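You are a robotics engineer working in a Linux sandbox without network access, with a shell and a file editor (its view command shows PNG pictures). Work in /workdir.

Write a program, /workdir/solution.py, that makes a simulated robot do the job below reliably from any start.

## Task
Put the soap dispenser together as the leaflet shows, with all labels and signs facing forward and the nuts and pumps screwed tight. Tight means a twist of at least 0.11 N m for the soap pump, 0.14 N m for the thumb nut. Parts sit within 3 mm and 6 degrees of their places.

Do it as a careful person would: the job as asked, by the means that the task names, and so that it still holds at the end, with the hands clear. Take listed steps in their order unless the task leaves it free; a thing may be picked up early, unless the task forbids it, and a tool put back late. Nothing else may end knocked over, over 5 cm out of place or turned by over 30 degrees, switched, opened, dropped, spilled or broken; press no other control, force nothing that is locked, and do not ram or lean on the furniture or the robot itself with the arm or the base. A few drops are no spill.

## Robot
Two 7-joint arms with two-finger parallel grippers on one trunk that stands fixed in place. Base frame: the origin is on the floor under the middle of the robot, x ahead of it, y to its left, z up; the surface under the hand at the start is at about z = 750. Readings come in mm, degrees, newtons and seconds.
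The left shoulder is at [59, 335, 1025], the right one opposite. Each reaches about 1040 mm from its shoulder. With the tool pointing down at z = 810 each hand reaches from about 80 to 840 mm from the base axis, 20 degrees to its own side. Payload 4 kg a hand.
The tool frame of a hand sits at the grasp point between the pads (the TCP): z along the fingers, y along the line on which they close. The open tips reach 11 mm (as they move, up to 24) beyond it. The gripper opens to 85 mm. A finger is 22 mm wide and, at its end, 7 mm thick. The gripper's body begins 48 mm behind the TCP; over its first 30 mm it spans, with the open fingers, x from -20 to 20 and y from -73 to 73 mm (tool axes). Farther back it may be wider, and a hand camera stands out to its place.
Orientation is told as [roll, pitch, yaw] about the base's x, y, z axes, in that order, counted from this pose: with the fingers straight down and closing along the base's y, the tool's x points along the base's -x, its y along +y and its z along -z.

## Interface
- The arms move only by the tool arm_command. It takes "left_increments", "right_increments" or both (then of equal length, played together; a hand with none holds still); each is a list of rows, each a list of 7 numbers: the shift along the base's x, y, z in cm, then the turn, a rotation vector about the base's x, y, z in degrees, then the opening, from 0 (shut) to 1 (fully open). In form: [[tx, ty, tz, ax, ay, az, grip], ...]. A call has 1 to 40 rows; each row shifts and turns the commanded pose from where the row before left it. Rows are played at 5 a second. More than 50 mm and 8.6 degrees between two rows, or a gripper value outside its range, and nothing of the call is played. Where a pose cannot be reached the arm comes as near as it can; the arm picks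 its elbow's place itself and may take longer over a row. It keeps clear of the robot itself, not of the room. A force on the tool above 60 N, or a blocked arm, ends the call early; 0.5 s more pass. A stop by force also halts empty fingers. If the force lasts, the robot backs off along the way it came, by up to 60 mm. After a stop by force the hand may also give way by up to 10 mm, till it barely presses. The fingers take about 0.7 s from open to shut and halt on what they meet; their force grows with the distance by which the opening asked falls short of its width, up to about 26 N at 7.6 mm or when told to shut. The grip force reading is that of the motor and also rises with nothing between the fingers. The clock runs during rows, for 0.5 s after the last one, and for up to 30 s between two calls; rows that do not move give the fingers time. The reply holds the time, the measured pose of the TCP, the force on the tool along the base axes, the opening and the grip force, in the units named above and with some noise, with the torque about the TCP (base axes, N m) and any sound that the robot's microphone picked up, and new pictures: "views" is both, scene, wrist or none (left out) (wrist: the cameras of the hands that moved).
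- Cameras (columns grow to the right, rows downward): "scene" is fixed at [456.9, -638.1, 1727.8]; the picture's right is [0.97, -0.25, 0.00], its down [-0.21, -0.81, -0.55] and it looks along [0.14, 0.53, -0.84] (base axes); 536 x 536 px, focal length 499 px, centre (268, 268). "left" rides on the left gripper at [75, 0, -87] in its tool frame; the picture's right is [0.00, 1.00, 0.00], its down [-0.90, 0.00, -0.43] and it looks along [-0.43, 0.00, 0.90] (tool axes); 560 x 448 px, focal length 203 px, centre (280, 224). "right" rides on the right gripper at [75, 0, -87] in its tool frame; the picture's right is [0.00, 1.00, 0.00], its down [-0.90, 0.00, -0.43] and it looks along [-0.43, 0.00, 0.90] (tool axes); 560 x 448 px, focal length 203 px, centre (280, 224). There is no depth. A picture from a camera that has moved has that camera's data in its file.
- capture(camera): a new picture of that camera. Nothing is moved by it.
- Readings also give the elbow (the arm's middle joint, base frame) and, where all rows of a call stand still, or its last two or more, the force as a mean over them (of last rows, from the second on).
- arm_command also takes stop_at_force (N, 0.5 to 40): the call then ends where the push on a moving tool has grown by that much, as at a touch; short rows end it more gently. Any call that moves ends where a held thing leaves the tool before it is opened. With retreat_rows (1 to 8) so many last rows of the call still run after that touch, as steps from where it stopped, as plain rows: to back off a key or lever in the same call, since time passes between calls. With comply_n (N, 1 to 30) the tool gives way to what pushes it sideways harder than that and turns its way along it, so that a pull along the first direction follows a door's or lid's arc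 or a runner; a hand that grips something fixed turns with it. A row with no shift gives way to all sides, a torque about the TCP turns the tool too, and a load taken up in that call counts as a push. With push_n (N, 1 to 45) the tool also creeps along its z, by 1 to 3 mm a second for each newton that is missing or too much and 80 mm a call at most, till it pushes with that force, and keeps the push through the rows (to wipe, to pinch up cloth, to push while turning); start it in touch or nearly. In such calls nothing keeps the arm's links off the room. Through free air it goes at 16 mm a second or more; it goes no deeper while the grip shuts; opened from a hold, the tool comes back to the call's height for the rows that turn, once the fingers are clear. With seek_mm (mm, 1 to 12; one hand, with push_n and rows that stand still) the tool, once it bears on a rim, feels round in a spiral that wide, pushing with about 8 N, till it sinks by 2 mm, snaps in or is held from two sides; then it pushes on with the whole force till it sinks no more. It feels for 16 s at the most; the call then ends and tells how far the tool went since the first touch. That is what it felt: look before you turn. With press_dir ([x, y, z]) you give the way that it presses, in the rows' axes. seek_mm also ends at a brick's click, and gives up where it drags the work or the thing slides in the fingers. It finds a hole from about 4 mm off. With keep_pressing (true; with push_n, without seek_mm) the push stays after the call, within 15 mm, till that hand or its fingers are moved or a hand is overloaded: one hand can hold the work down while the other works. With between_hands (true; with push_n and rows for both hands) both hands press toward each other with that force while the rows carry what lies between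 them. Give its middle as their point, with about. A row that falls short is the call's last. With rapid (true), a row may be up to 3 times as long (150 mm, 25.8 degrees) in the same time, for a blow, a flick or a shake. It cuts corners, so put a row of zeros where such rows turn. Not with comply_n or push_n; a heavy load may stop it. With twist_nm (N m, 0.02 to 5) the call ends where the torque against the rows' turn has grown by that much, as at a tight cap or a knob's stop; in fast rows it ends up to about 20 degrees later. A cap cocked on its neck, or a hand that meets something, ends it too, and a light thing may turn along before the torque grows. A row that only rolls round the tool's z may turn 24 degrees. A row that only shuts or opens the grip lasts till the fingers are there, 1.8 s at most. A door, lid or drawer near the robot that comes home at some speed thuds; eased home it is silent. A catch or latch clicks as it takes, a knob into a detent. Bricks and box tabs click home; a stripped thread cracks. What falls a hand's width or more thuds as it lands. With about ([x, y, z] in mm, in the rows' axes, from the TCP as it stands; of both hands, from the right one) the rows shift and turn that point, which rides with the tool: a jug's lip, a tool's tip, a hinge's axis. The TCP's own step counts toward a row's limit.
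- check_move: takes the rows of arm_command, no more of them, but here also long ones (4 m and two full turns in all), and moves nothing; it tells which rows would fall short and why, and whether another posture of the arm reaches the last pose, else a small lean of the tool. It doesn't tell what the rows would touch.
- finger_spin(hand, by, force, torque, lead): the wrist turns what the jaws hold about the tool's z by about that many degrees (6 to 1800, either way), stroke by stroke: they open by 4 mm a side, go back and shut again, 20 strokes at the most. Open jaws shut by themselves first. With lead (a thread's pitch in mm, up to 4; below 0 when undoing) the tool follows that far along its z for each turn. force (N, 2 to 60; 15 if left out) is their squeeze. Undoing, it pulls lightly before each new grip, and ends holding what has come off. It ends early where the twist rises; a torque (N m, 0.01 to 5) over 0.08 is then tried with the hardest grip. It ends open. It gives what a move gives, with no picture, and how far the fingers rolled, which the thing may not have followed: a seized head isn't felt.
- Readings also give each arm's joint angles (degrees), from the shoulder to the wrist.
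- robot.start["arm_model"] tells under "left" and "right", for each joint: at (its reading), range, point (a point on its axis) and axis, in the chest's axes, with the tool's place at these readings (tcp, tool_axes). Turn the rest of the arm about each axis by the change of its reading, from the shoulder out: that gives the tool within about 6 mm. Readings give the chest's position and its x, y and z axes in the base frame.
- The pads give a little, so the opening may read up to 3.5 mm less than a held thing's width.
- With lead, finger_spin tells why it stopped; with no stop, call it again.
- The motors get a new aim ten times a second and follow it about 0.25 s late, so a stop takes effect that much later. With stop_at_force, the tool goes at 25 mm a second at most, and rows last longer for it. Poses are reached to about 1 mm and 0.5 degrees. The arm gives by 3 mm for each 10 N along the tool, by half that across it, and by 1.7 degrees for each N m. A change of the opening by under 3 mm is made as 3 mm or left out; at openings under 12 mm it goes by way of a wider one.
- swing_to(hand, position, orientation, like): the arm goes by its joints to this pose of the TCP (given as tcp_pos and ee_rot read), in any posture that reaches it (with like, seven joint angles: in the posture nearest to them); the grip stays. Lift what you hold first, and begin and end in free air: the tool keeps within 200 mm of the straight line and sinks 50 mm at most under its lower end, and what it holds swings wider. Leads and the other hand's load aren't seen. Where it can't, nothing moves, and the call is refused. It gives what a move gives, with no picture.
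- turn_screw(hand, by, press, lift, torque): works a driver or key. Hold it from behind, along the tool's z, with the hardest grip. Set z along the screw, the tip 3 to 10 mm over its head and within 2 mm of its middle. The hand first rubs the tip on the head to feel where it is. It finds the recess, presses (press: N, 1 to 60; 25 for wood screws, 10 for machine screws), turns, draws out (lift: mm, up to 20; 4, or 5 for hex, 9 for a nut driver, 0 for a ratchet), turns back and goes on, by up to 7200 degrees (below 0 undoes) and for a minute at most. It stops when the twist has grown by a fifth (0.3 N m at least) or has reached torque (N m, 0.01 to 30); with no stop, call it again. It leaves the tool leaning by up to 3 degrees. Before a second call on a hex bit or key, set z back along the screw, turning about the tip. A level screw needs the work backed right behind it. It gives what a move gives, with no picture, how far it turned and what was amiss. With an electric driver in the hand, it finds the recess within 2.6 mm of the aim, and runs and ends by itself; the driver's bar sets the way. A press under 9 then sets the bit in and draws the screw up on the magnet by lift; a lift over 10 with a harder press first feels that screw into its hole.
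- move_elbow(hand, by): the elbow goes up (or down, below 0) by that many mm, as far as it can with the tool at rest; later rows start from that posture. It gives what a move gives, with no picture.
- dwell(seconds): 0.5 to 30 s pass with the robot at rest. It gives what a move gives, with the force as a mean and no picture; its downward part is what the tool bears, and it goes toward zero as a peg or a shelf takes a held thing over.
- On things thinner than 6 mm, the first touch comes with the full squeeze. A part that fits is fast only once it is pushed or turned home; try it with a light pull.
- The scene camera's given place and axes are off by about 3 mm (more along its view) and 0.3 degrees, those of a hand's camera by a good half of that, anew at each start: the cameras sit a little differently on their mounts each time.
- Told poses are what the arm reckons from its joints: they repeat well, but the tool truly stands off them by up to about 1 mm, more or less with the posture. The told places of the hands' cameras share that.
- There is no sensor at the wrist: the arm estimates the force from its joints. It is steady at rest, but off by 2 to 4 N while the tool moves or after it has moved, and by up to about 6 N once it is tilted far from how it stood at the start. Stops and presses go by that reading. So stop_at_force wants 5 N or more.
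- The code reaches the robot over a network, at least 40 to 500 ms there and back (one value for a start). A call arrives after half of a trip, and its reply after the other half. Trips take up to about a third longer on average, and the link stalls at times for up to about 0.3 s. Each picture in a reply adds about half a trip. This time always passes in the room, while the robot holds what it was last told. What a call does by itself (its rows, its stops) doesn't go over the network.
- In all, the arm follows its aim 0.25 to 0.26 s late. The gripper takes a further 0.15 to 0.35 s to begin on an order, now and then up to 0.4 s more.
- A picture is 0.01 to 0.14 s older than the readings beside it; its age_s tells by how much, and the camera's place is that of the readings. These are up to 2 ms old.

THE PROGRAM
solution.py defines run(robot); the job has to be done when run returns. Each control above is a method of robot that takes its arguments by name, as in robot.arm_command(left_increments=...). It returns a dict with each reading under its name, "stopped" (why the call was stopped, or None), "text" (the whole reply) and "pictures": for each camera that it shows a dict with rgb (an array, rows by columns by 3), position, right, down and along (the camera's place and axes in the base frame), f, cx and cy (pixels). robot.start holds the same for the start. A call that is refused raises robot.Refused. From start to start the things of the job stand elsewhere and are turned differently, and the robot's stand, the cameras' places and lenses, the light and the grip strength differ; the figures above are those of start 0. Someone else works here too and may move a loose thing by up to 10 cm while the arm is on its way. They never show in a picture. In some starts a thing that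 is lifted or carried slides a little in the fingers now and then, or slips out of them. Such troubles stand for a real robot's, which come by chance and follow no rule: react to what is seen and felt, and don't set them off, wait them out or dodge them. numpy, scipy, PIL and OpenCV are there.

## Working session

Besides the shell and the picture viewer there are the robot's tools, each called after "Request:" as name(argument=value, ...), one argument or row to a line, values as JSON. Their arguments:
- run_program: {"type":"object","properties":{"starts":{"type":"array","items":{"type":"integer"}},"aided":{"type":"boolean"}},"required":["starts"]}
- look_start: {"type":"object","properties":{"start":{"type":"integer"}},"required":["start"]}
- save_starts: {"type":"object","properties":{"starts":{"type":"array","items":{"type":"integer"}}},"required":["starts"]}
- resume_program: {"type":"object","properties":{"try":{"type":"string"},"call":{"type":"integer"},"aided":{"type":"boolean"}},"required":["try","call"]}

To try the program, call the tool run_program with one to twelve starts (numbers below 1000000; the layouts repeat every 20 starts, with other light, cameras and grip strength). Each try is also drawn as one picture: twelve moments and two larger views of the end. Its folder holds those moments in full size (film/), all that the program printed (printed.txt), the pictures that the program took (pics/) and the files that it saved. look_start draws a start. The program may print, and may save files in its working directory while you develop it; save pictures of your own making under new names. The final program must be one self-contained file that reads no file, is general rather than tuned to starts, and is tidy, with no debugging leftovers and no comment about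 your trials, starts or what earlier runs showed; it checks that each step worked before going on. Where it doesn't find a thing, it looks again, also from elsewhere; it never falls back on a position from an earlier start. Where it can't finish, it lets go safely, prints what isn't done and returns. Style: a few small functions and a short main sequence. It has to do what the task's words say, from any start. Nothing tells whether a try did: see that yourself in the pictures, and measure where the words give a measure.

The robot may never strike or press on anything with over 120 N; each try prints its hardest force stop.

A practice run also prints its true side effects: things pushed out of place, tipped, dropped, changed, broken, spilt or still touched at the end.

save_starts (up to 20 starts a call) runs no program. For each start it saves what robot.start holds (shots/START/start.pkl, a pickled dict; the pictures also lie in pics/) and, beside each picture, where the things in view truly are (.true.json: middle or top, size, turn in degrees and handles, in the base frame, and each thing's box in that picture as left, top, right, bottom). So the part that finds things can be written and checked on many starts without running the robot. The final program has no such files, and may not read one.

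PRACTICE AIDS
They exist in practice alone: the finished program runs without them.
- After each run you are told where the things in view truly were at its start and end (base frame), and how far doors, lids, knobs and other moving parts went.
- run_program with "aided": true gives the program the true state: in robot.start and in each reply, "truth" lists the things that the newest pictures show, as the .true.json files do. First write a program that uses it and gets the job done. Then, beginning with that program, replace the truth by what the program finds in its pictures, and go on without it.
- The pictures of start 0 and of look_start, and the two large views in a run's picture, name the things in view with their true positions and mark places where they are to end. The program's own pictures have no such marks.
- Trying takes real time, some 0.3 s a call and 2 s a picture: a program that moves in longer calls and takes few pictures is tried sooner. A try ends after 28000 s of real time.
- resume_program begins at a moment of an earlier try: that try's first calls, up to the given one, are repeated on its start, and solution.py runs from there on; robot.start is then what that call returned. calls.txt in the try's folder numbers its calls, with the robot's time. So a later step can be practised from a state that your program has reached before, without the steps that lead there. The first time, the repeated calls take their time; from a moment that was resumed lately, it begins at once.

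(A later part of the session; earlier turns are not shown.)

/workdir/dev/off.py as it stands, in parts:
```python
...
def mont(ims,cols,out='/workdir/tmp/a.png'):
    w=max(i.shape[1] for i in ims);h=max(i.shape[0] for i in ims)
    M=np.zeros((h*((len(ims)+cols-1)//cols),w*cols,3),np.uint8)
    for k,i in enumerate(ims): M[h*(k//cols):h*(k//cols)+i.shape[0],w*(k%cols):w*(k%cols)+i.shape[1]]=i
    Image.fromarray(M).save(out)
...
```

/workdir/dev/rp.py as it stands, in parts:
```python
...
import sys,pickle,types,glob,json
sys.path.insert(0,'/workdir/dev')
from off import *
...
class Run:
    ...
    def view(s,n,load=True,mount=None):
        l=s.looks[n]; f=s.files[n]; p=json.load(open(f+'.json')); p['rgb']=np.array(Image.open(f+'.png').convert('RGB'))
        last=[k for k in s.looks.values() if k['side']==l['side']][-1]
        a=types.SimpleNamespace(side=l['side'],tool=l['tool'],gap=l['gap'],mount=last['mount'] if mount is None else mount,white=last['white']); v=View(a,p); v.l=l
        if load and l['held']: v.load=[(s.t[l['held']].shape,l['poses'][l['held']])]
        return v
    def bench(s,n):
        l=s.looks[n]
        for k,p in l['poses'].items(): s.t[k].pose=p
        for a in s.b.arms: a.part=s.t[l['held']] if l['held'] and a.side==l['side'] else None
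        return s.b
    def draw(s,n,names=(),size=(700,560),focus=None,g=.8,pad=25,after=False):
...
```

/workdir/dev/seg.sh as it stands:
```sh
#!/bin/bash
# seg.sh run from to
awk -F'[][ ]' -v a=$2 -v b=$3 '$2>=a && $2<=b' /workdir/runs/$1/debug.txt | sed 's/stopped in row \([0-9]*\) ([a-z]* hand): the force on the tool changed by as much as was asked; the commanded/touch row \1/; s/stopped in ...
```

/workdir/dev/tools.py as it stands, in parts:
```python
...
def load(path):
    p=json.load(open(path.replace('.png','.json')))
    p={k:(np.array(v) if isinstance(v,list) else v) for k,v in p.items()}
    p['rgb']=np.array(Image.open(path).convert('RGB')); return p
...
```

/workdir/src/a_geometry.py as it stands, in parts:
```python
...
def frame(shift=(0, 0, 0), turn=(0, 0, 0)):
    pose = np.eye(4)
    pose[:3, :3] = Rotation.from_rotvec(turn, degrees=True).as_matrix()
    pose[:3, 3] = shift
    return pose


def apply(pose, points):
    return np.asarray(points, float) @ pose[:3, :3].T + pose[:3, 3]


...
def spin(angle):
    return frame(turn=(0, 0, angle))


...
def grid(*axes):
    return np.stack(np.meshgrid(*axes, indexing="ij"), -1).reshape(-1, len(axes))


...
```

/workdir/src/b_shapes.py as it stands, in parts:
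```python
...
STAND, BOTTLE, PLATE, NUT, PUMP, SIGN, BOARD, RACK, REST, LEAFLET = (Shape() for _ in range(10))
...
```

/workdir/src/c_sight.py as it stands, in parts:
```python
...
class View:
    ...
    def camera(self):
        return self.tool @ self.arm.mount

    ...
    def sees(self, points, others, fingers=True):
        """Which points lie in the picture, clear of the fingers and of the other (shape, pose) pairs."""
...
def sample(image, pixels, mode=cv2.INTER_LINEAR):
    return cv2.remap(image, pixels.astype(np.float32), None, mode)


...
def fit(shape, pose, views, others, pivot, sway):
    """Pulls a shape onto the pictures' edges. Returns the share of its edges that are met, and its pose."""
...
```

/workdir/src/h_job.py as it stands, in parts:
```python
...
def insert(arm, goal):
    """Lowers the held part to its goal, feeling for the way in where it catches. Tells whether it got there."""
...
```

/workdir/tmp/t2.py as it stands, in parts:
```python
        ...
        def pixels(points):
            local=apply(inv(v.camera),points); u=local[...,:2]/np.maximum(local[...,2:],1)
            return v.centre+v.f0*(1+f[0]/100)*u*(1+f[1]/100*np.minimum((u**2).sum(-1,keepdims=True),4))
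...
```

View /workdir/start0/pics/000_scene.png

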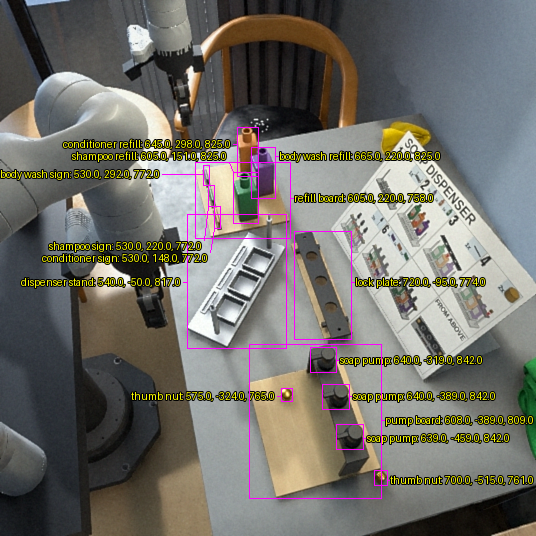

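```bash
cd /workdir && grep -n "=====" runs/021_start1/debug.txt | tail -8; grep -n "=====" runs/021_start8/debug.txt | tail -4; a=$(grep "===== shampoo sign" runs/021_start8/debug.txt | sed 's/\[\([0-9]*\).*/\1/'); dev/seg.sh 021_start8 $a 9999 170 | head -90
```

```text
385:[505 1282s] ===== conditioner pump
428:[577 1465s] ===== done conditioner pump True
429:[577 1465s] ===== body wash pump
470:[647 1644s] ===== done body wash pump True
471:[647 1644s] ===== shampoo sign
715:[874 2257s] ===== done shampoo sign False
716:[874 2257s] ===== parking
719:[877 2263s] ===== done parking True
558:[872 2329s] ===== shampoo sign
731:[1009 2725s] ===== done shampoo sign False
732:[1009 2725s] ===== parking
735:[1011 2730s] ===== done parking True
[872 2329s]  look l 371.2,16.0,975.0 lean 0,-0 yaw 23 roll -103/-104
[872 2329s]   find body wash pump 2 v True q 0.57/0.57 n1 428.4,39.4,880.7 y98.0 t0.1 ERR [ 0.9  0.4 -0.3] y-0 T0 0.1s
[872 2329s]   orient body wash pump True 57/0 46/0 43/0 44/0 45/0 44/0 44/0 44/0 45/0 44/0 47/0 44/0 46/0 44/0 44/0 45/0 44/0 47/0 428.5,39.4,880.7 y97.9 t0.1 ERR [ 0.9  
[872 2329s] IN_PLACE body wash pump True [ 0.2 -1.2 -0.1] [-0. -0. -1.] left -2
[872 2329s] ===== done body wash pump True
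[872 2329s] ===== shampoo sign
[877 2344s]  look r 905.6,-454.0,973.6 lean -5,-34 yaw 66 roll -96/-109
[881 2355s]  look r 913.2,-342.3,973.4 lean -0,-34 yaw -74 roll 108/104
[881 2355s]   find shampoo sign 2 v True q 0.25/0.43 n5 916.9,-410.9,754.6 y79.1 t90.0 ERR [ 500.6 -683.6  -17.4] y169 T0 0.3s
[881 2355s]   orient shampoo sign False 43/0 42/-2 917.0,-410.9,754.4 y79.4 t90.0 ERR [ 500.7 -683.4  -17.6] y169 T0
[884 2361s]  look r 987.8,-403.9,971.5 lean -4,-49 yaw 176 roll 8/-4
[884 2361s]   find shampoo sign 3 v False q 0.40/0.40 n5 917.0,-410.9,754.4 y79.4 t90.0 ERR [ 500.7 -683.4  -17.6] y169 T0 0.4s
[884 2361s] SURVEY
[888 2371s]  look l 449.7,120.5,1060.2 lean 0,-0 yaw 90 roll -57/-55
[890 2376s]  look l 539.8,260.2,1060.7 lean 0,0 yaw 180 roll 6/14
[892 2381s]  look l 449.6,329.5,1059.2 lean 0,0 yaw -90 roll 85/97
[896 2390s]  look r 449.7,-119.6,1060.4 lean 0,0 yaw -90 roll 58/55
[898 2395s]  look r 539.0,-260.2,1060.9 lean -0,0 yaw -180 roll -5/-14
[900 2400s]  look r 450.0,-329.9,1060.0 lean 0,-0 yaw 90 roll -84/-97
[900 2400s]   find stand 6 v True q 0.65/0.65 n1 454.0,-27.3,748.7 y98.9 t0.1 ERR [ 1.   0.6 -0.8] y-0 T0 0.3s
[900 2400s]   find refill board 6 v True q 0.72/0.72 n1 506.1,271.7,750.0 y-90.0 t0.0 ERR [ 1.1  1.7 -0. ] y0 T0 0.1s
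[900 2400s]   find pump board 6 v True q 0.84/0.84 n1 518.2,-355.9,750.0 y-103.4 t0.0 ERR [ 0.2  0.1 -0. ] y-0 T0 0.1s
[900 2400s]   find leaflet 6 v True q 0.71/0.71 n1 821.8,-82.6,750.0 y-81.4 t0.0  0.1s
[900 2400s]   find shampoo pump 6 v True q 0.71/0.71 n1 449.4,-99.7,881.2 y98.6 t0.1 ERR [-0.1 -0.5  0.2] y2 T0 0.2s
[900 2400s]   find conditioner pump 6 v True q 0.64/0.64 n1 438.0,-30.0,880.9 y97.0 t0.1 ERR [-0.6 -0.1 -0.1] y-0 T0 0.1s
[900 2400s]   find body wash pump 6 v False q 0.00/0.25 n9 428.5,39.4,880.7 y97.9 t0.1 ERR [ 0.9  0.4 -0.3] y-0 T0 2.3s
[900 2400s]   find shampoo sign 6 v True q 0.00/0.57 n3 430.5,271.2,757.3 y-91.5 t0.0 ERR [ 0.5  1.2 -0.7] y-1 T0 0.3s
[900 2400s]   find conditioner sign 6 v True q 0.65/0.65 n1 431.2,198.7,757.0 y-90.1 t0.0 ERR [ 1.2  0.7 -1. ] y-0 T0 0.1s
[900 2400s]   find body wash sign 6 v True q 0.68/0.68 n1 430.7,343.6,756.5 y-91.0 t0.0 ERR [ 0.7  1.6 -1.5] y-1 T0 0.1s
[900 2400s]   orient shampoo pump True 70/0 60/0 58/0 57/0 57/0 57/0 57/0 57/0 59/0 60/0 0/0 62/0 61/0 58/0 59/0 58/0 61/0 62/0 449.4,-99.7,881.2 y98.6 t0.1 ERR [-0.2 -0.
[900 2400s]   orient conditioner pump True 64/0 55/0 53/0 52/0 52/0 51/0 52/0 53/0 50/0 50/0 52/0 54/0 55/0 53/0 53/0 55/0 53/0 57/0 438.0,-30.0,880.8 y96.9 t0.1 ERR [-0.
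[900 2400s]   orient shampoo sign True 57/0 47/-2 430.5,271.4,756.9 y-91.8 t0.0 ERR [ 0.5  1.4 -1.1] y-2 T0
[900 2400s]   orient conditioner sign False 65/0 65/-3 431.3,198.8,756.7 y-90.1 t0.0 ERR [ 1.3  0.8 -1.3] y-0 T0
[900 2400s]   orient body wash sign False 68/0 68/-3 430.7,343.6,756.2 y-91.1 t0.0 ERR [ 0.7  1.6 -1.8] y-1 T0
[904 2417s]  look l 438.8,331.0,974.2 lean 0,0 yaw -98 roll 77/91
[906 2425s]  look l 386.3,230.5,973.7 lean 0,-0 yaw 42 roll -116/-111
[906 2425s]   find refill board 2 v True q 0.72/0.72 n1 505.9,271.6,750.0 y-90.0 t0.0 ERR [ 0.9  1.6 -0. ] y0 T0 0.1s
[906 2425s]   find shampoo sign 2 v True q 0.56/0.56 n1 430.8,270.8,756.3 y-90.5 t0.0 ERR [ 0.8  0.8 -1.7] y-0 T0 0.1s
[906 2425s]   orient shampoo sign False 57/0 57/0 430.8,270.8,756.2 y-90.3 t0.0 ERR [ 0.8  0.8 -1.8] y-0 T0
[908 2430s]  look l 484.0,242.7,973.8 lean -0,-0 yaw 152 roll -17/-8
[908 2430s]   find refill board 3 v True q 0.72/0.72 n1 505.9,271.5,750.0 y-90.0 t0.0 ERR [ 0.9  1.5 -0. ] y0 T0 0.1s
[908 2430s]   find shampoo sign 3 v True q 0.55/0.55 n1 430.7,271.0,756.5 y-90.3 t0.0 ERR [ 0.7  1.  -1.5] y-0 T0 0.1s
[908 2430s]   orient shampoo sign True 56/0 56/-3 430.7,271.0,756.6 y-90.3 t0.0 ERR [ 0.7  1.  -1.4] y-0 T0
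[908 2430s] IN_PLACE shampoo sign False [368.3  12.1  -4.5] [  0.1   0.  170.9] 
[908 2430s] PLAN shampoo sign right grip [-0.  -7.1 33.2 25.  -0.  90. ] to stand -70.0,-35.0,12.0 y0.0 t0.0 rolls 91 -18 0.4s
[913 2443s]  look r 423.6,271.4,972.4 lean 0,-25 yaw -0 roll 99/105
[913 2443s]   find shampoo sign 1 v True q 0.81/0.81 n1 430.5,270.3,756.8 y-89.6 t0.0 ERR [ 0.5  0.3 -1.2] y0 T0 0.0s
[916 2453s]  look r 423.8,270.5,822.5 lean 0,-25 yaw 0 roll 88/94
[916 2453s]   find shampoo sign 2 v True q 0.90/0.90 n1 430.0,270.2,757.7 y-90.0 t0.0 ERR [ 0.   0.2 -0.3] y-0 T0 0.0s
[919 2460s]  picked shampoo sign r 423.4,270.8,806.0 lean 0,-25 yaw -0 roll 87/92 gap 52.1
[922 2469s]  look r 505.3,-90.9,984.8 lean -4,25 yaw -171 roll -18/-20 held ERR [-0.5 -0.  -0.4] y0 T0
[922 2469s]   find stand 1 v True q 0.79/0.79 n1 453.0,-27.7,748.7 y99.0 t0.1 ERR [ 0.   0.2 -0.8] y-0 T0 0.1s
[925 2479s]  look r 505.0,-90.2,814.1 lean -4,25 yaw -171 roll -16/-18 held ERR [ 0.2  0.7 -0.1] y0 T0
[925 2479s]   find stand 2 v True q 0.72/0.72 n1 452.4,-27.5,748.7 y98.9 t0.1 ERR [-0.6  0.4 -0.8] y-0 T0 0.1s
[925 2479s] OFFSET [-1.2 -2.2  0. ]
[925 2479s]  insert goal 503.6,-92.4,794.8 aim err [-0.2  0.1 -0.4] [-0.  -0.1  0.1]
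[926 2482s]    > r touch row 10 [503.4, -92.8, 804.0] F [1.2, 0.9, 0.7] [-0.06, 0.18, 0.1] gap 52.1
[927 2489s]    > r stopped in row 2 (right hand): it sank and bears again, or is held from two sides; the commanded pos the right tool went since the first touch: [2.2, 1
[928 2490s]    > r touch row 5  [505.7, -90.9, 796.0] F [-0.1, 1.6, -0.5] [-0.09, 0.04, 0.05] gap 52.1
[928 2490s]  inserted True [2.1 1.5 1.2] [-0.1 -0.  -0. ]
[928 2490s]  let go r 505.7,-90.9,796.0 lean -4,25 yaw -171 roll -16/-18 -70.9,-35.9,13.2 y-0.0 t0.1
[933 2500s]  look r 518.9,-149.1,974.7 lean 0,0 yaw 109 roll -85/-99
[935 2508s]  look r 447.3,-62.1,974.4 lean -0,0 yaw -31 roll 97/107
[935 2508s]   find stand 2 v True q 0.73/0.73 n1 454.2,-27.0,748.7 y99.0 t0.1 ERR [ 1.2  0.9 -0.8] y-0 T0 0.1s
[935 2508s]   find shampoo sign 2 v True q 0.73/0.73 n1 498.7,-91.9,761.9 y97.7 t0.0 ERR [-0.3  0.1 -0.1] y-1 T0 0.1s
[935 2508s]   orient shampoo sign False 71/0 72/0 498.7,-92.2,761.9 y97.9 t0.0 ERR [-0.3 -0.2 -0.1] y-1 T0
[937 2513s]  look r 544.3,-54.6,974.4 lean 0,0 yaw -141 roll 6/4
[937 2513s]   find stand 3 v True q 0.76/0.76 n1 453.9,-27.2,748.7 y99.0 t0.1 ERR [ 1.   0.7 -0.8] y-0 T0 0.2s
[937 2513s]   find shampoo sign 3 v True q 0.77/0.77 n1 498.8,-91.8,761.3 y98.6 t0.0 ERR [-0.2  0.2 -0.7] y-0 T0 0.1s
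[937 2513s]   orient shampoo sign False 78/1 78/0 498.8,-91.8,761.1 y98.6 t0.0 ERR [-0.2  0.2 -0.9] y-0 T0
[939 2517s]  look r 499.8,-32.7,974.9 lean -0,-0 yaw -91 roll 45/48
[939 2517s]   find stand 4 v True q 0.75/0.75 n1 453.9,-27.3,748.7 y99.0 t0.1 ERR [ 1.   0.7 -0.8] y-0 T0 0.2s
[939 2517s]   find shampoo sign 4 v True q 0.72/0.72 n1 498.8,-91.7,761.2 y99.0 t0.0 ERR [-0.2  0.3 -0.8] y0 T0 0.1s
[939 2517s]   orient shampoo sign False 72/1 73/0 498.8,-91.7,761.2 y99.0 t0.0 ERR [-0.2  0.3 -0.8] y-0 T0
[942 2529s]  look r 558.3,-103.1,844.5 lean 0,-0 yaw 169 roll -34/-43
[942 2529s]   find stand 5 v True q 0.75/0.75 n1 453.7,-27.2,748.7 y98.9 t0.1 ERR [ 0.8  0.7 -0.8] y-0 T0 0.3s
[942 2529s]   find shampoo sign 5 v True q 0.76/0.76 n1 498.8,-91.9,761.1 y98.8 t0.0 ERR [-0.2  0.1 -0.9] y-0 T0 0.1s
[942 2529s]   orient shampoo sign True 76/-6 76/0 498.7,-91.9,761.0 y-81.1 t0.0 ERR [-0.3  0.1 -1. ] y180 T0
[942 2529s] IN_PLACE shampoo sign False [-0.8  0.5  0.4] [  0.1   0.  180. ] 
[942 2529s] PLAN shampoo sign left grip [  0.    7.1  33.2 -25.    0.  -90. ] to refill board 0.0,-75.0,8.0 y0.0 t0.0 rolls 45 12 0.6s
[948 2543s]  look l 504.6,-90.6,971.6 lean -8,21 yaw -170 roll 47/50
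[948 2543s]   find shampoo sign 1 v True q 0.75/0.75 n1 500.5,-91.7,761.3 y-81.1 t0.0 ERR [ 1.5  0.3 -0.7] y180 T0 0.0s
[951 2553s]  look l 508.8,-91.1,826.8 lean -4,25 yaw -171 roll 43/46
[951 2553s]   find shampoo sign 2 v True q 0.72/0.72 n1 500.9,-91.3,762.5 y-81.1 t0.0 ERR [1.9 0.7 0.5] y180 T0 0.0s
[954 2559s]  picked shampoo sign l 509.1,-89.9,810.6 lean -4,25 yaw -171 roll 42/45 gap 52.1
[957 2565s]  look l 439.0,271.4,983.8 lean -0,25 yaw -180 roll 5/13 held ERR [0.8 0.3 0.8] y-180 T0
[957 2565s]   find refill board 1 v True q 0.69/0.69 n1 505.5,271.0,750.0 y-90.0 t0.0 ERR [0.5 1.  0. ] y-0 T0 0.0s
[960 2576s]  look l 439.1,271.3,812.6 lean -0,25 yaw 180 roll 3/12 HOLD change [-1.4 -0.   2. ] [ 0.  -1.7  0. ] held ERR [-0.8  1.3 -0.7] y180 T0
[960 2576s]   find refill board 2 v True q 0.68/0.68 n1 505.4,271.1,750.0 y-90.0 t0.0 ERR [0.4 1.1 0. ] y-0 T0 0.0s
[960 2576s]  insert goal 439.6,271.2,793.6 aim err [0.3 0.2 0.4] [ 0.   0.1 -0.1]
```

```bash
cd /workdir && cat > tmp/signs.py <<'EOF'
import sys; sys.path.insert(0,'/workdir/dev')
from rp import *
import os
out=[]
for run in sorted(os.listdir('/workdir/runs')):
    if not run.startswith(('020','021','019','018')) or not os.path.exists(f'/workdir/runs/{run}/looks.pkl'): continue
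    R=Run(run)
    for n,l in R.looks.items():
        if l['white'] is None or n not in R.files: continue
        v=None
        for t in l['truth']:
            if 'sign' not in t['name'] or t['tilt']>3 or l['held']==t['name']: continue
            pose=frame(np.array(t['centre'])-(0,0,14))@spin(t['yaw'])
            cam=l['tool']@l['mount']
            if norm(cam[:3,3]-pose[:3,3])>330: continue
            v=v or R.view(n); b=R.bench(n)
            part=R.t[t['name']]
            others=b.others(part)
            sight=apply(inv(pose),v.camera[:3,3])-(0,0,16)
            front=sight[1]<0
            if not front: pose=pose@spin(180); sight=sight*(-1,-1,1)
            if not v.sees(apply(pose,grid((-16,0,16),[-2],(12,20))),others).all(): continue
            q,p2=fit(SIGN,pose,[v],others,frame(apply(pose,(0,0,14))),(1,1,1,.01,.01,.01))
            pts=grid(np.arange(-30,30,.5),[-2],np.arange(32,4,-.5)).reshape(120,-1,3).transpose(1,0,2)
            im=sample(v.rgb,v.pixels(apply(p2,pts)),cv2.INTER_CUBIC)
            out.append(dict(run=run,n=n,name=t['name'],front=front,cos=-sight[1]/norm(sight),dist=norm(sight),im=im,q=q,white=v.arm.white,sight=sight,pose=p2))
    print(run,len(out),flush=True)
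pickle.dump(out,open('/workdir/tmp/signs.pkl','wb'))
EOF
OMP_NUM_THREADS=1 python3 tmp/signs.py
cat > tmp/signs2.py <<'EOF'
import sys; sys.path.insert(0,'/workdir/dev')
from rp import *
S=pickle.load(open('/workdir/tmp/signs.pkl','rb'))
rng=np.random.default_rng(0); ims=[]
for lo,hi in ((.2,.3),(.3,.4),(.4,.5),(.5,.6),(.6,.75),(.75,1)):
  for front in (True,False):
    c=[s for s in S if lo<=s['cos']<hi and s['front']==front]; print(lo,front,len(c))
    c=[c[i] for i in rng.permutation(len(c))[:10]]
    for s in c:
        im=np.ascontiguousarray((np.clip(s['im'],0,1)**.8*255).astype(np.uint8)); im=np.pad(im,((12,2),(2,2),(0,0)))
        cv2.putText(im,'%s %.2f %d'%('F' if front else 'b',s['cos'],s['dist']),(2,10),0,.35,(255,255,0)); ims.append(im)
    ims+=[np.zeros((10,10,3),np.uint8)]*(10-len(c))
mont(ims,10)
EOF
python3 tmp/signs2.py
```

```text
018_start0 19
019_start0 50
020_start0 72
020_start1 85
020_start13 106
020_start3 140
020_start5 169
020_start7 179
021_start1 273
021_start10 287
021_start2 297
021_start7 305
021_start8 387
021_start9 426
0.2 True 16
0.2 False 63
0.3 True 27
0.3 False 67
0.4 True 11
0.4 False 33
0.5 True 3
0.5 False 17
0.6 True 10
0.6 False 24
0.75 True 2
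0.75 False 2
```

View /workdir/tmp/a.png

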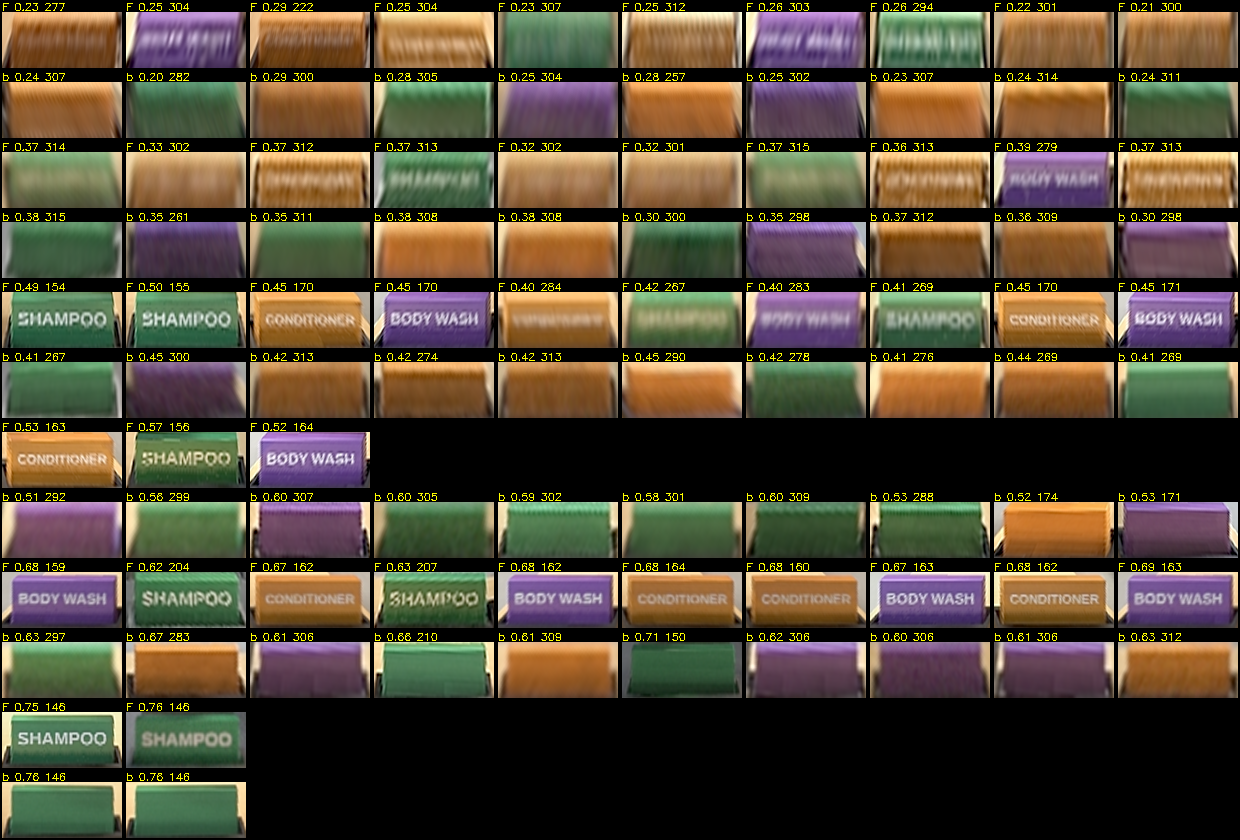

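```bash
cd /workdir && cat > tmp/signs3.py <<'EOF'
import sys; sys.path.insert(0,'/workdir/dev')
from rp import *
S=pickle.load(open('/workdir/tmp/signs.pkl','rb'))
zs=np.arange(32,4,-.5)
near=[s for s in S if s['front'] and s['dist']<215 and s['cos']>.44]
print(np.c_[zs,np.mean([np.log(s['im'].min(2)[:,28:92].mean(1)+.02) for s in near],0)][::2].T)
def met(s,mark,plain):
    w=s['im'].min(2)[:,28:92:4]
    r=lambda z:int((32-z)*2)
    m=np.mean([w[r(z)] for z in mark]); p=np.median([w[r(z)] for z in plain])
    return np.log((m+.02)/(p+.02))
for mark,plain in (((16,18,20),(11,12,24)),((17,18,19),(11.5,24.5)),((17,18,19),(12,13,23,24)),((17,18,19),(10,11,12,13))):
  print(mark,plain)
  for lo,hi in ((.2,.3),(.3,.4),(.4,.6),(.6,1)):
   for d0,d1 in ((0,220),(220,400)):
    row=''
    for front in (True,False):
        c=[met(s,mark,plain) for s in S if lo<=s['cos']<hi and s['front']==front and d0<=s['dist']<d1]
        row+=' %s n%d %s'%('F' if front else 'b',len(c),np.percentile(c,(0,10,50,90,100)) if c else '')
    print('  ',lo,d0,row)
EOF
python3 tmp/signs3.py
```

```text
[[32.   31.   30.   29.   28.   27.   26.   25.   24.   23.   22.   21.   20.   19.   18.   17.   16.   15.   14.   13.   12.   11.   10.    9.    8.    7.    6.
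   5.  ]
 [-0.81 -0.83 -1.09 -1.01 -1.15 -1.57 -1.47 -1.4  -1.41 -1.45 -1.26 -0.86 -0.73 -0.74 -0.75 -0.78 -1.15 -1.52 -1.63 -1.72 -1.92 -2.12 -2.22 -2.27 -2.26 -2.16 -2.13
  -2.12]]
(16, 18, 20) (11, 12, 24)
   0.2 0  F n1 [0.97 0.97 0.97 0.97 0.97] b n1 [0.07 0.07 0.07 0.07 0.07]
   0.2 220  F n15 [0.1  0.14 0.45 0.82 1.11] b n62 [-0.47 -0.28 -0.09  0.01  0.18]
   0.3 0  F n0  b n0 
   0.3 220  F n27 [0.28 0.31 0.93 1.19 1.51] b n67 [-0.24 -0.15  0.02  0.1   0.18]
   0.4 0  F n9 [0.9  1.01 1.34 1.6  1.69] b n6 [0.16 0.18 0.25 0.33 0.35]
   0.4 220  F n5 [0.71 0.81 1.14 1.3  1.33] b n44 [-0.    0.07  0.12  0.26  0.3 ]
   0.6 0  F n12 [0.68 0.7  0.88 1.1  1.12] b n6 [0.17 0.17 0.21 0.29 0.31]
   0.6 220  F n0  b n20 [0.09 0.11 0.17 0.25 0.25]
(17, 18, 19) (11.5, 24.5)
   0.2 0  F n1 [0.79 0.79 0.79 0.79 0.79] b n1 [0.08 0.08 0.08 0.08 0.08]
   0.2 220  F n15 [-0.01  0.12  0.41  0.85  0.97] b n62 [-0.4  -0.27 -0.1   0.06  0.42]
   0.3 0  F n0  b n0 
   0.3 220  F n27 [0.1  0.13 0.58 1.26 1.27] b n67 [-0.31 -0.18  0.02  0.35  0.59]
   0.4 0  F n9 [0.75 0.75 0.81 1.17 1.24] b n6 [0.01 0.04 0.09 0.14 0.15]
   0.4 220  F n5 [0.54 0.58 0.8  1.06 1.1 ] b n44 [-0.05  0.01  0.08  0.35  0.45]
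   0.6 0  F n12 [0.66 0.71 0.87 1.02 1.04] b n6 [0.07 0.08 0.1  0.13 0.14]
   0.6 220  F n0  b n20 [0.02 0.04 0.07 0.13 0.19]
(17, 18, 19) (12, 13, 23, 24)
   0.2 0  F n1 [0.86 0.86 0.86 0.86 0.86] b n1 [0.05 0.05 0.05 0.05 0.05]
   0.2 220  F n15 [0.   0.11 0.35 0.77 0.8 ] b n62 [-0.28 -0.2  -0.06  0.1   0.45]
   0.3 0  F n0  b n0 
   0.3 220  F n27 [0.09 0.13 0.54 1.1  1.14] b n67 [-0.22 -0.12  0.03  0.26  0.45]
   0.4 0  F n9 [0.68 0.77 0.86 1.   1.1 ] b n6 [0.06 0.06 0.09 0.1  0.1 ]
   0.4 220  F n5 [0.44 0.5  0.69 0.88 0.92] b n44 [-0.    0.02  0.07  0.23  0.29]
   0.6 0  F n12 [0.64 0.66 0.82 0.87 0.91] b n6 [0.04 0.04 0.05 0.09 0.1 ]
   0.6 220  F n0  b n20 [-0.    0.    0.05  0.11  0.17]
(17, 18, 19) (10, 11, 12, 13)
   0.2 0  F n1 [1.11 1.11 1.11 1.11 1.11] b n1 [0.08 0.08 0.08 0.08 0.08]
   0.2 220  F n15 [0.15 0.19 0.53 0.91 1.35] b n62 [-0.71 -0.31 -0.11  0.02  0.22]
   0.3 0  F n0  b n0 
   0.3 220  F n27 [0.38 0.39 1.   1.29 1.65] b n67 [-0.25 -0.14  0.01  0.11  0.2 ]
   0.4 0  F n9 [1.07 1.14 1.4  1.75 1.85] b n6 [0.23 0.24 0.28 0.35 0.38]
   0.4 220  F n5 [0.81 0.89 1.22 1.47 1.49] b n44 [-0.01  0.03  0.15  0.23  0.32]
   0.6 0  F n12 [0.91 0.94 1.08 1.38 1.39] b n6 [0.22 0.23 0.25 0.36 0.37]
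   0.6 220  F n0  b n20 [0.13 0.14 0.2  0.29 0.29]
```

```bash
cd /workdir && dev/seg.sh 021_start8 960 9999 170 | grep -v "look\|find refill" | head -40
```

```text
[960 2576s]  insert goal 439.6,271.2,793.6 aim err [0.3 0.2 0.4] [ 0.   0.1 -0.1]
[961 2579s]    > l touch row 9 p [440.4, 270.8, 800.8] F [0.9, -1.9, 2.7] [0.35, 0.08, 0.23] gap 52.1
[962 2584s]    > l stopped in row 2 (left hand): it sank and bears again, or is held from two sides; the commanded pose the left tool went since the first touch: [-2.8, -
[963 2586s]    > l touch row 5 p [437.7, 270.0, 792.6] F [1.3, -1.3, 0.9] [0.24, 0.28, 0.28] gap 52.1
[963 2586s]  inserted True [-1.9 -1.2 -1. ] [0.1 0.3 0. ]
[963 2586s]  let go l 437.7,270.0,792.6 lean -0,24 yaw -180 roll 3/13 297.6,-20.8,7.9 y171.1 t0.3
[970 2603s]   find shampoo sign 2 v True q 0.51/0.51 n5 428.1,267.3,759.8 y-86.4 t0.3 ERR [-1.9 -1.8  1.8] y-176 T0 0.3s
[970 2603s]   orient shampoo sign False 51/-3 51/0 428.3,267.2,761.1 y93.8 t0.3 ERR [-1.6 -1.8  3.1] y4 T0
[972 2609s]   find shampoo sign 3 v True q 0.49/0.49 n5 428.3,265.8,761.6 y94.4 t0.3 ERR [-1.6 -3.2  3.6] y4 T0 0.4s
[972 2609s]   orient shampoo sign True 56/0 49/-3 428.9,266.1,761.2 y98.6 t6.2 ERR [-0.1 -4.   3.1] y9 T0
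[972 2609s] IN_PLACE shampoo sign False [363.6  14.2   0. ] [ 3.6 -4.9 -0.2] 
[972 2609s] TROUBLE there is no room to take it @ plan<advance<persist<run<run<<module>
[976 2622s]   find shampoo sign 2 v True q 0.56/0.56 n1 428.9,266.1,760.9 y98.4 t6.2 ERR [-0.  -4.   2.8] y8 T0 0.1s
[976 2622s]   orient shampoo sign False 55/0 57/-4 428.9,266.1,760.7 y98.4 t6.2 ERR [-0.1 -4.   2.6] y8 T0
[978 2628s]   find shampoo sign 3 v True q 0.57/0.57 n1 428.8,266.0,760.1 y98.3 t6.2 ERR [-0.1 -4.1  2. ] y8 T0 0.1s
[978 2628s]   orient shampoo sign True 57/0 57/-4 428.7,266.1,759.7 y98.2 t6.2 ERR [-0.2 -4.   1.6] y8 T0
[978 2628s] IN_PLACE shampoo sign False [363.7  14.3  -1.4] [ 3.6 -4.9 -0.5] 
[978 2628s] TROUBLE there is no room to take it @ plan<advance<persist<run<run<<module>
[982 2641s]   find shampoo sign 2 v True q 0.54/0.54 n5 428.8,265.9,759.7 y98.5 t6.2 ERR [-0.1 -4.2  1.6] y8 T0 0.3s
[982 2641s]   orient shampoo sign False 53/0 55/-4 428.8,265.9,759.6 y98.5 t6.2 ERR [-0.1 -4.1  1.6] y9 T0
[984 2646s]   find shampoo sign 3 v True q 0.53/0.53 n5 428.6,266.0,759.4 y98.1 t6.2 ERR [-0.3 -4.1  1.3] y8 T0 0.4s
[984 2646s]   orient shampoo sign False 54/0 56/-4 428.7,266.0,759.9 y98.3 t6.2 ERR [-0.2 -4.1  1.8] y8 T0
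[987 2657s]   find shampoo sign 4 v True q 0.50/0.50 n5 429.4,265.9,760.4 y99.2 t6.2 ERR [ 0.4 -4.1  2.3] y9 T0 0.5s
[987 2657s]   orient shampoo sign True 49/0 50/-4 429.5,265.9,760.2 y99.4 t6.2 ERR [ 0.6 -4.1  2.2] y9 T0
[987 2657s] IN_PLACE shampoo sign False [363.4  13.6  -0.9] [ 3.7 -4.9  0.7] 
[987 2657s] TROUBLE there is no room to take it @ plan<advance<persist<run<run<<module>
[992 2674s]   find shampoo sign 2 v True q 0.56/0.56 n1 428.8,266.2,760.1 y98.6 t6.2 ERR [-0.1 -3.9  2. ] y9 T0 0.1s
[992 2674s]   orient shampoo sign False 57/0 59/-4 428.8,266.2,759.9 y98.6 t6.2 ERR [-0.2 -3.9  1.8] y9 T0
[994 2679s]   find shampoo sign 3 v True q 0.58/0.58 n1 428.7,266.1,759.8 y98.3 t6.2 ERR [-0.3 -4.   1.7] y8 T0 0.1s
[994 2679s]   orient shampoo sign True 57/0 58/-4 428.7,266.1,759.7 y98.3 t6.2 ERR [-0.3 -4.   1.6] y8 T0
[994 2679s] IN_PLACE shampoo sign False [363.7  14.4  -1.5] [ 3.6 -4.9 -0.4] 
[994 2679s] TROUBLE there is no room to take it @ plan<advance<persist<run<run<<module>
[1000 2698s]   find shampoo sign 2 v True q 0.56/0.56 n1 428.8,265.9,760.3 y98.7 t6.2 ERR [-0.2 -4.2  2.2] y9 T0 0.1s
[1000 2698s]   orient shampoo sign True 56/0 56/-4 428.8,265.8,761.0 y98.7 t6.2 ERR [-0.1 -4.3  3. ] y9 T0
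[1000 2698s] IN_PLACE shampoo sign False [363.4  14.3  -0.1] [ 3.6 -4.9 -0.1] 
[1000 2698s] TROUBLE there is no room to take it @ plan<advance<persist<run<run<<module>
[1004 2714s]   find shampoo sign 2 v True q 0.59/0.59 n1 427.9,271.8,760.3 y96.0 t9.3 ERR [-1.2  0.7  2.1] y6 T0 0.1s
[1004 2714s]   orient shampoo sign False 60/0 60/-3 427.6,271.9,759.7 y95.2 t9.3 ERR [-1.5  0.8  1.5] y5 T0
[1006 2719s]   find shampoo sign 3 v True q 0.56/0.56 n1 427.6,272.6,759.4 y94.6 t9.3 ERR [-1.6  1.5  1.2] y5 T0 0.1s
[1006 2719s]   orient shampoo sign True 57/0 57/-3 427.6,272.7,759.3 y94.6 t9.3 ERR [-1.6  1.5  1.1] y5 T0
```

```bash
cd /workdir && cat > tmp/q.py <<'EOF'
import sys; sys.path.insert(0,'/workdir/dev')
from rp import *
R=Run('021_start8')
ns_=[n for n in R.looks if 964<=n<=978]; print(ns_)
mont([R.draw(n,['shampoo sign'],size=(460,400),focus='shampoo sign',pad=25,after=True) for n in ns_],3)
EOF
python3 tmp/q.py
```

```text
[968, 970, 972, 974, 976, 978]
```

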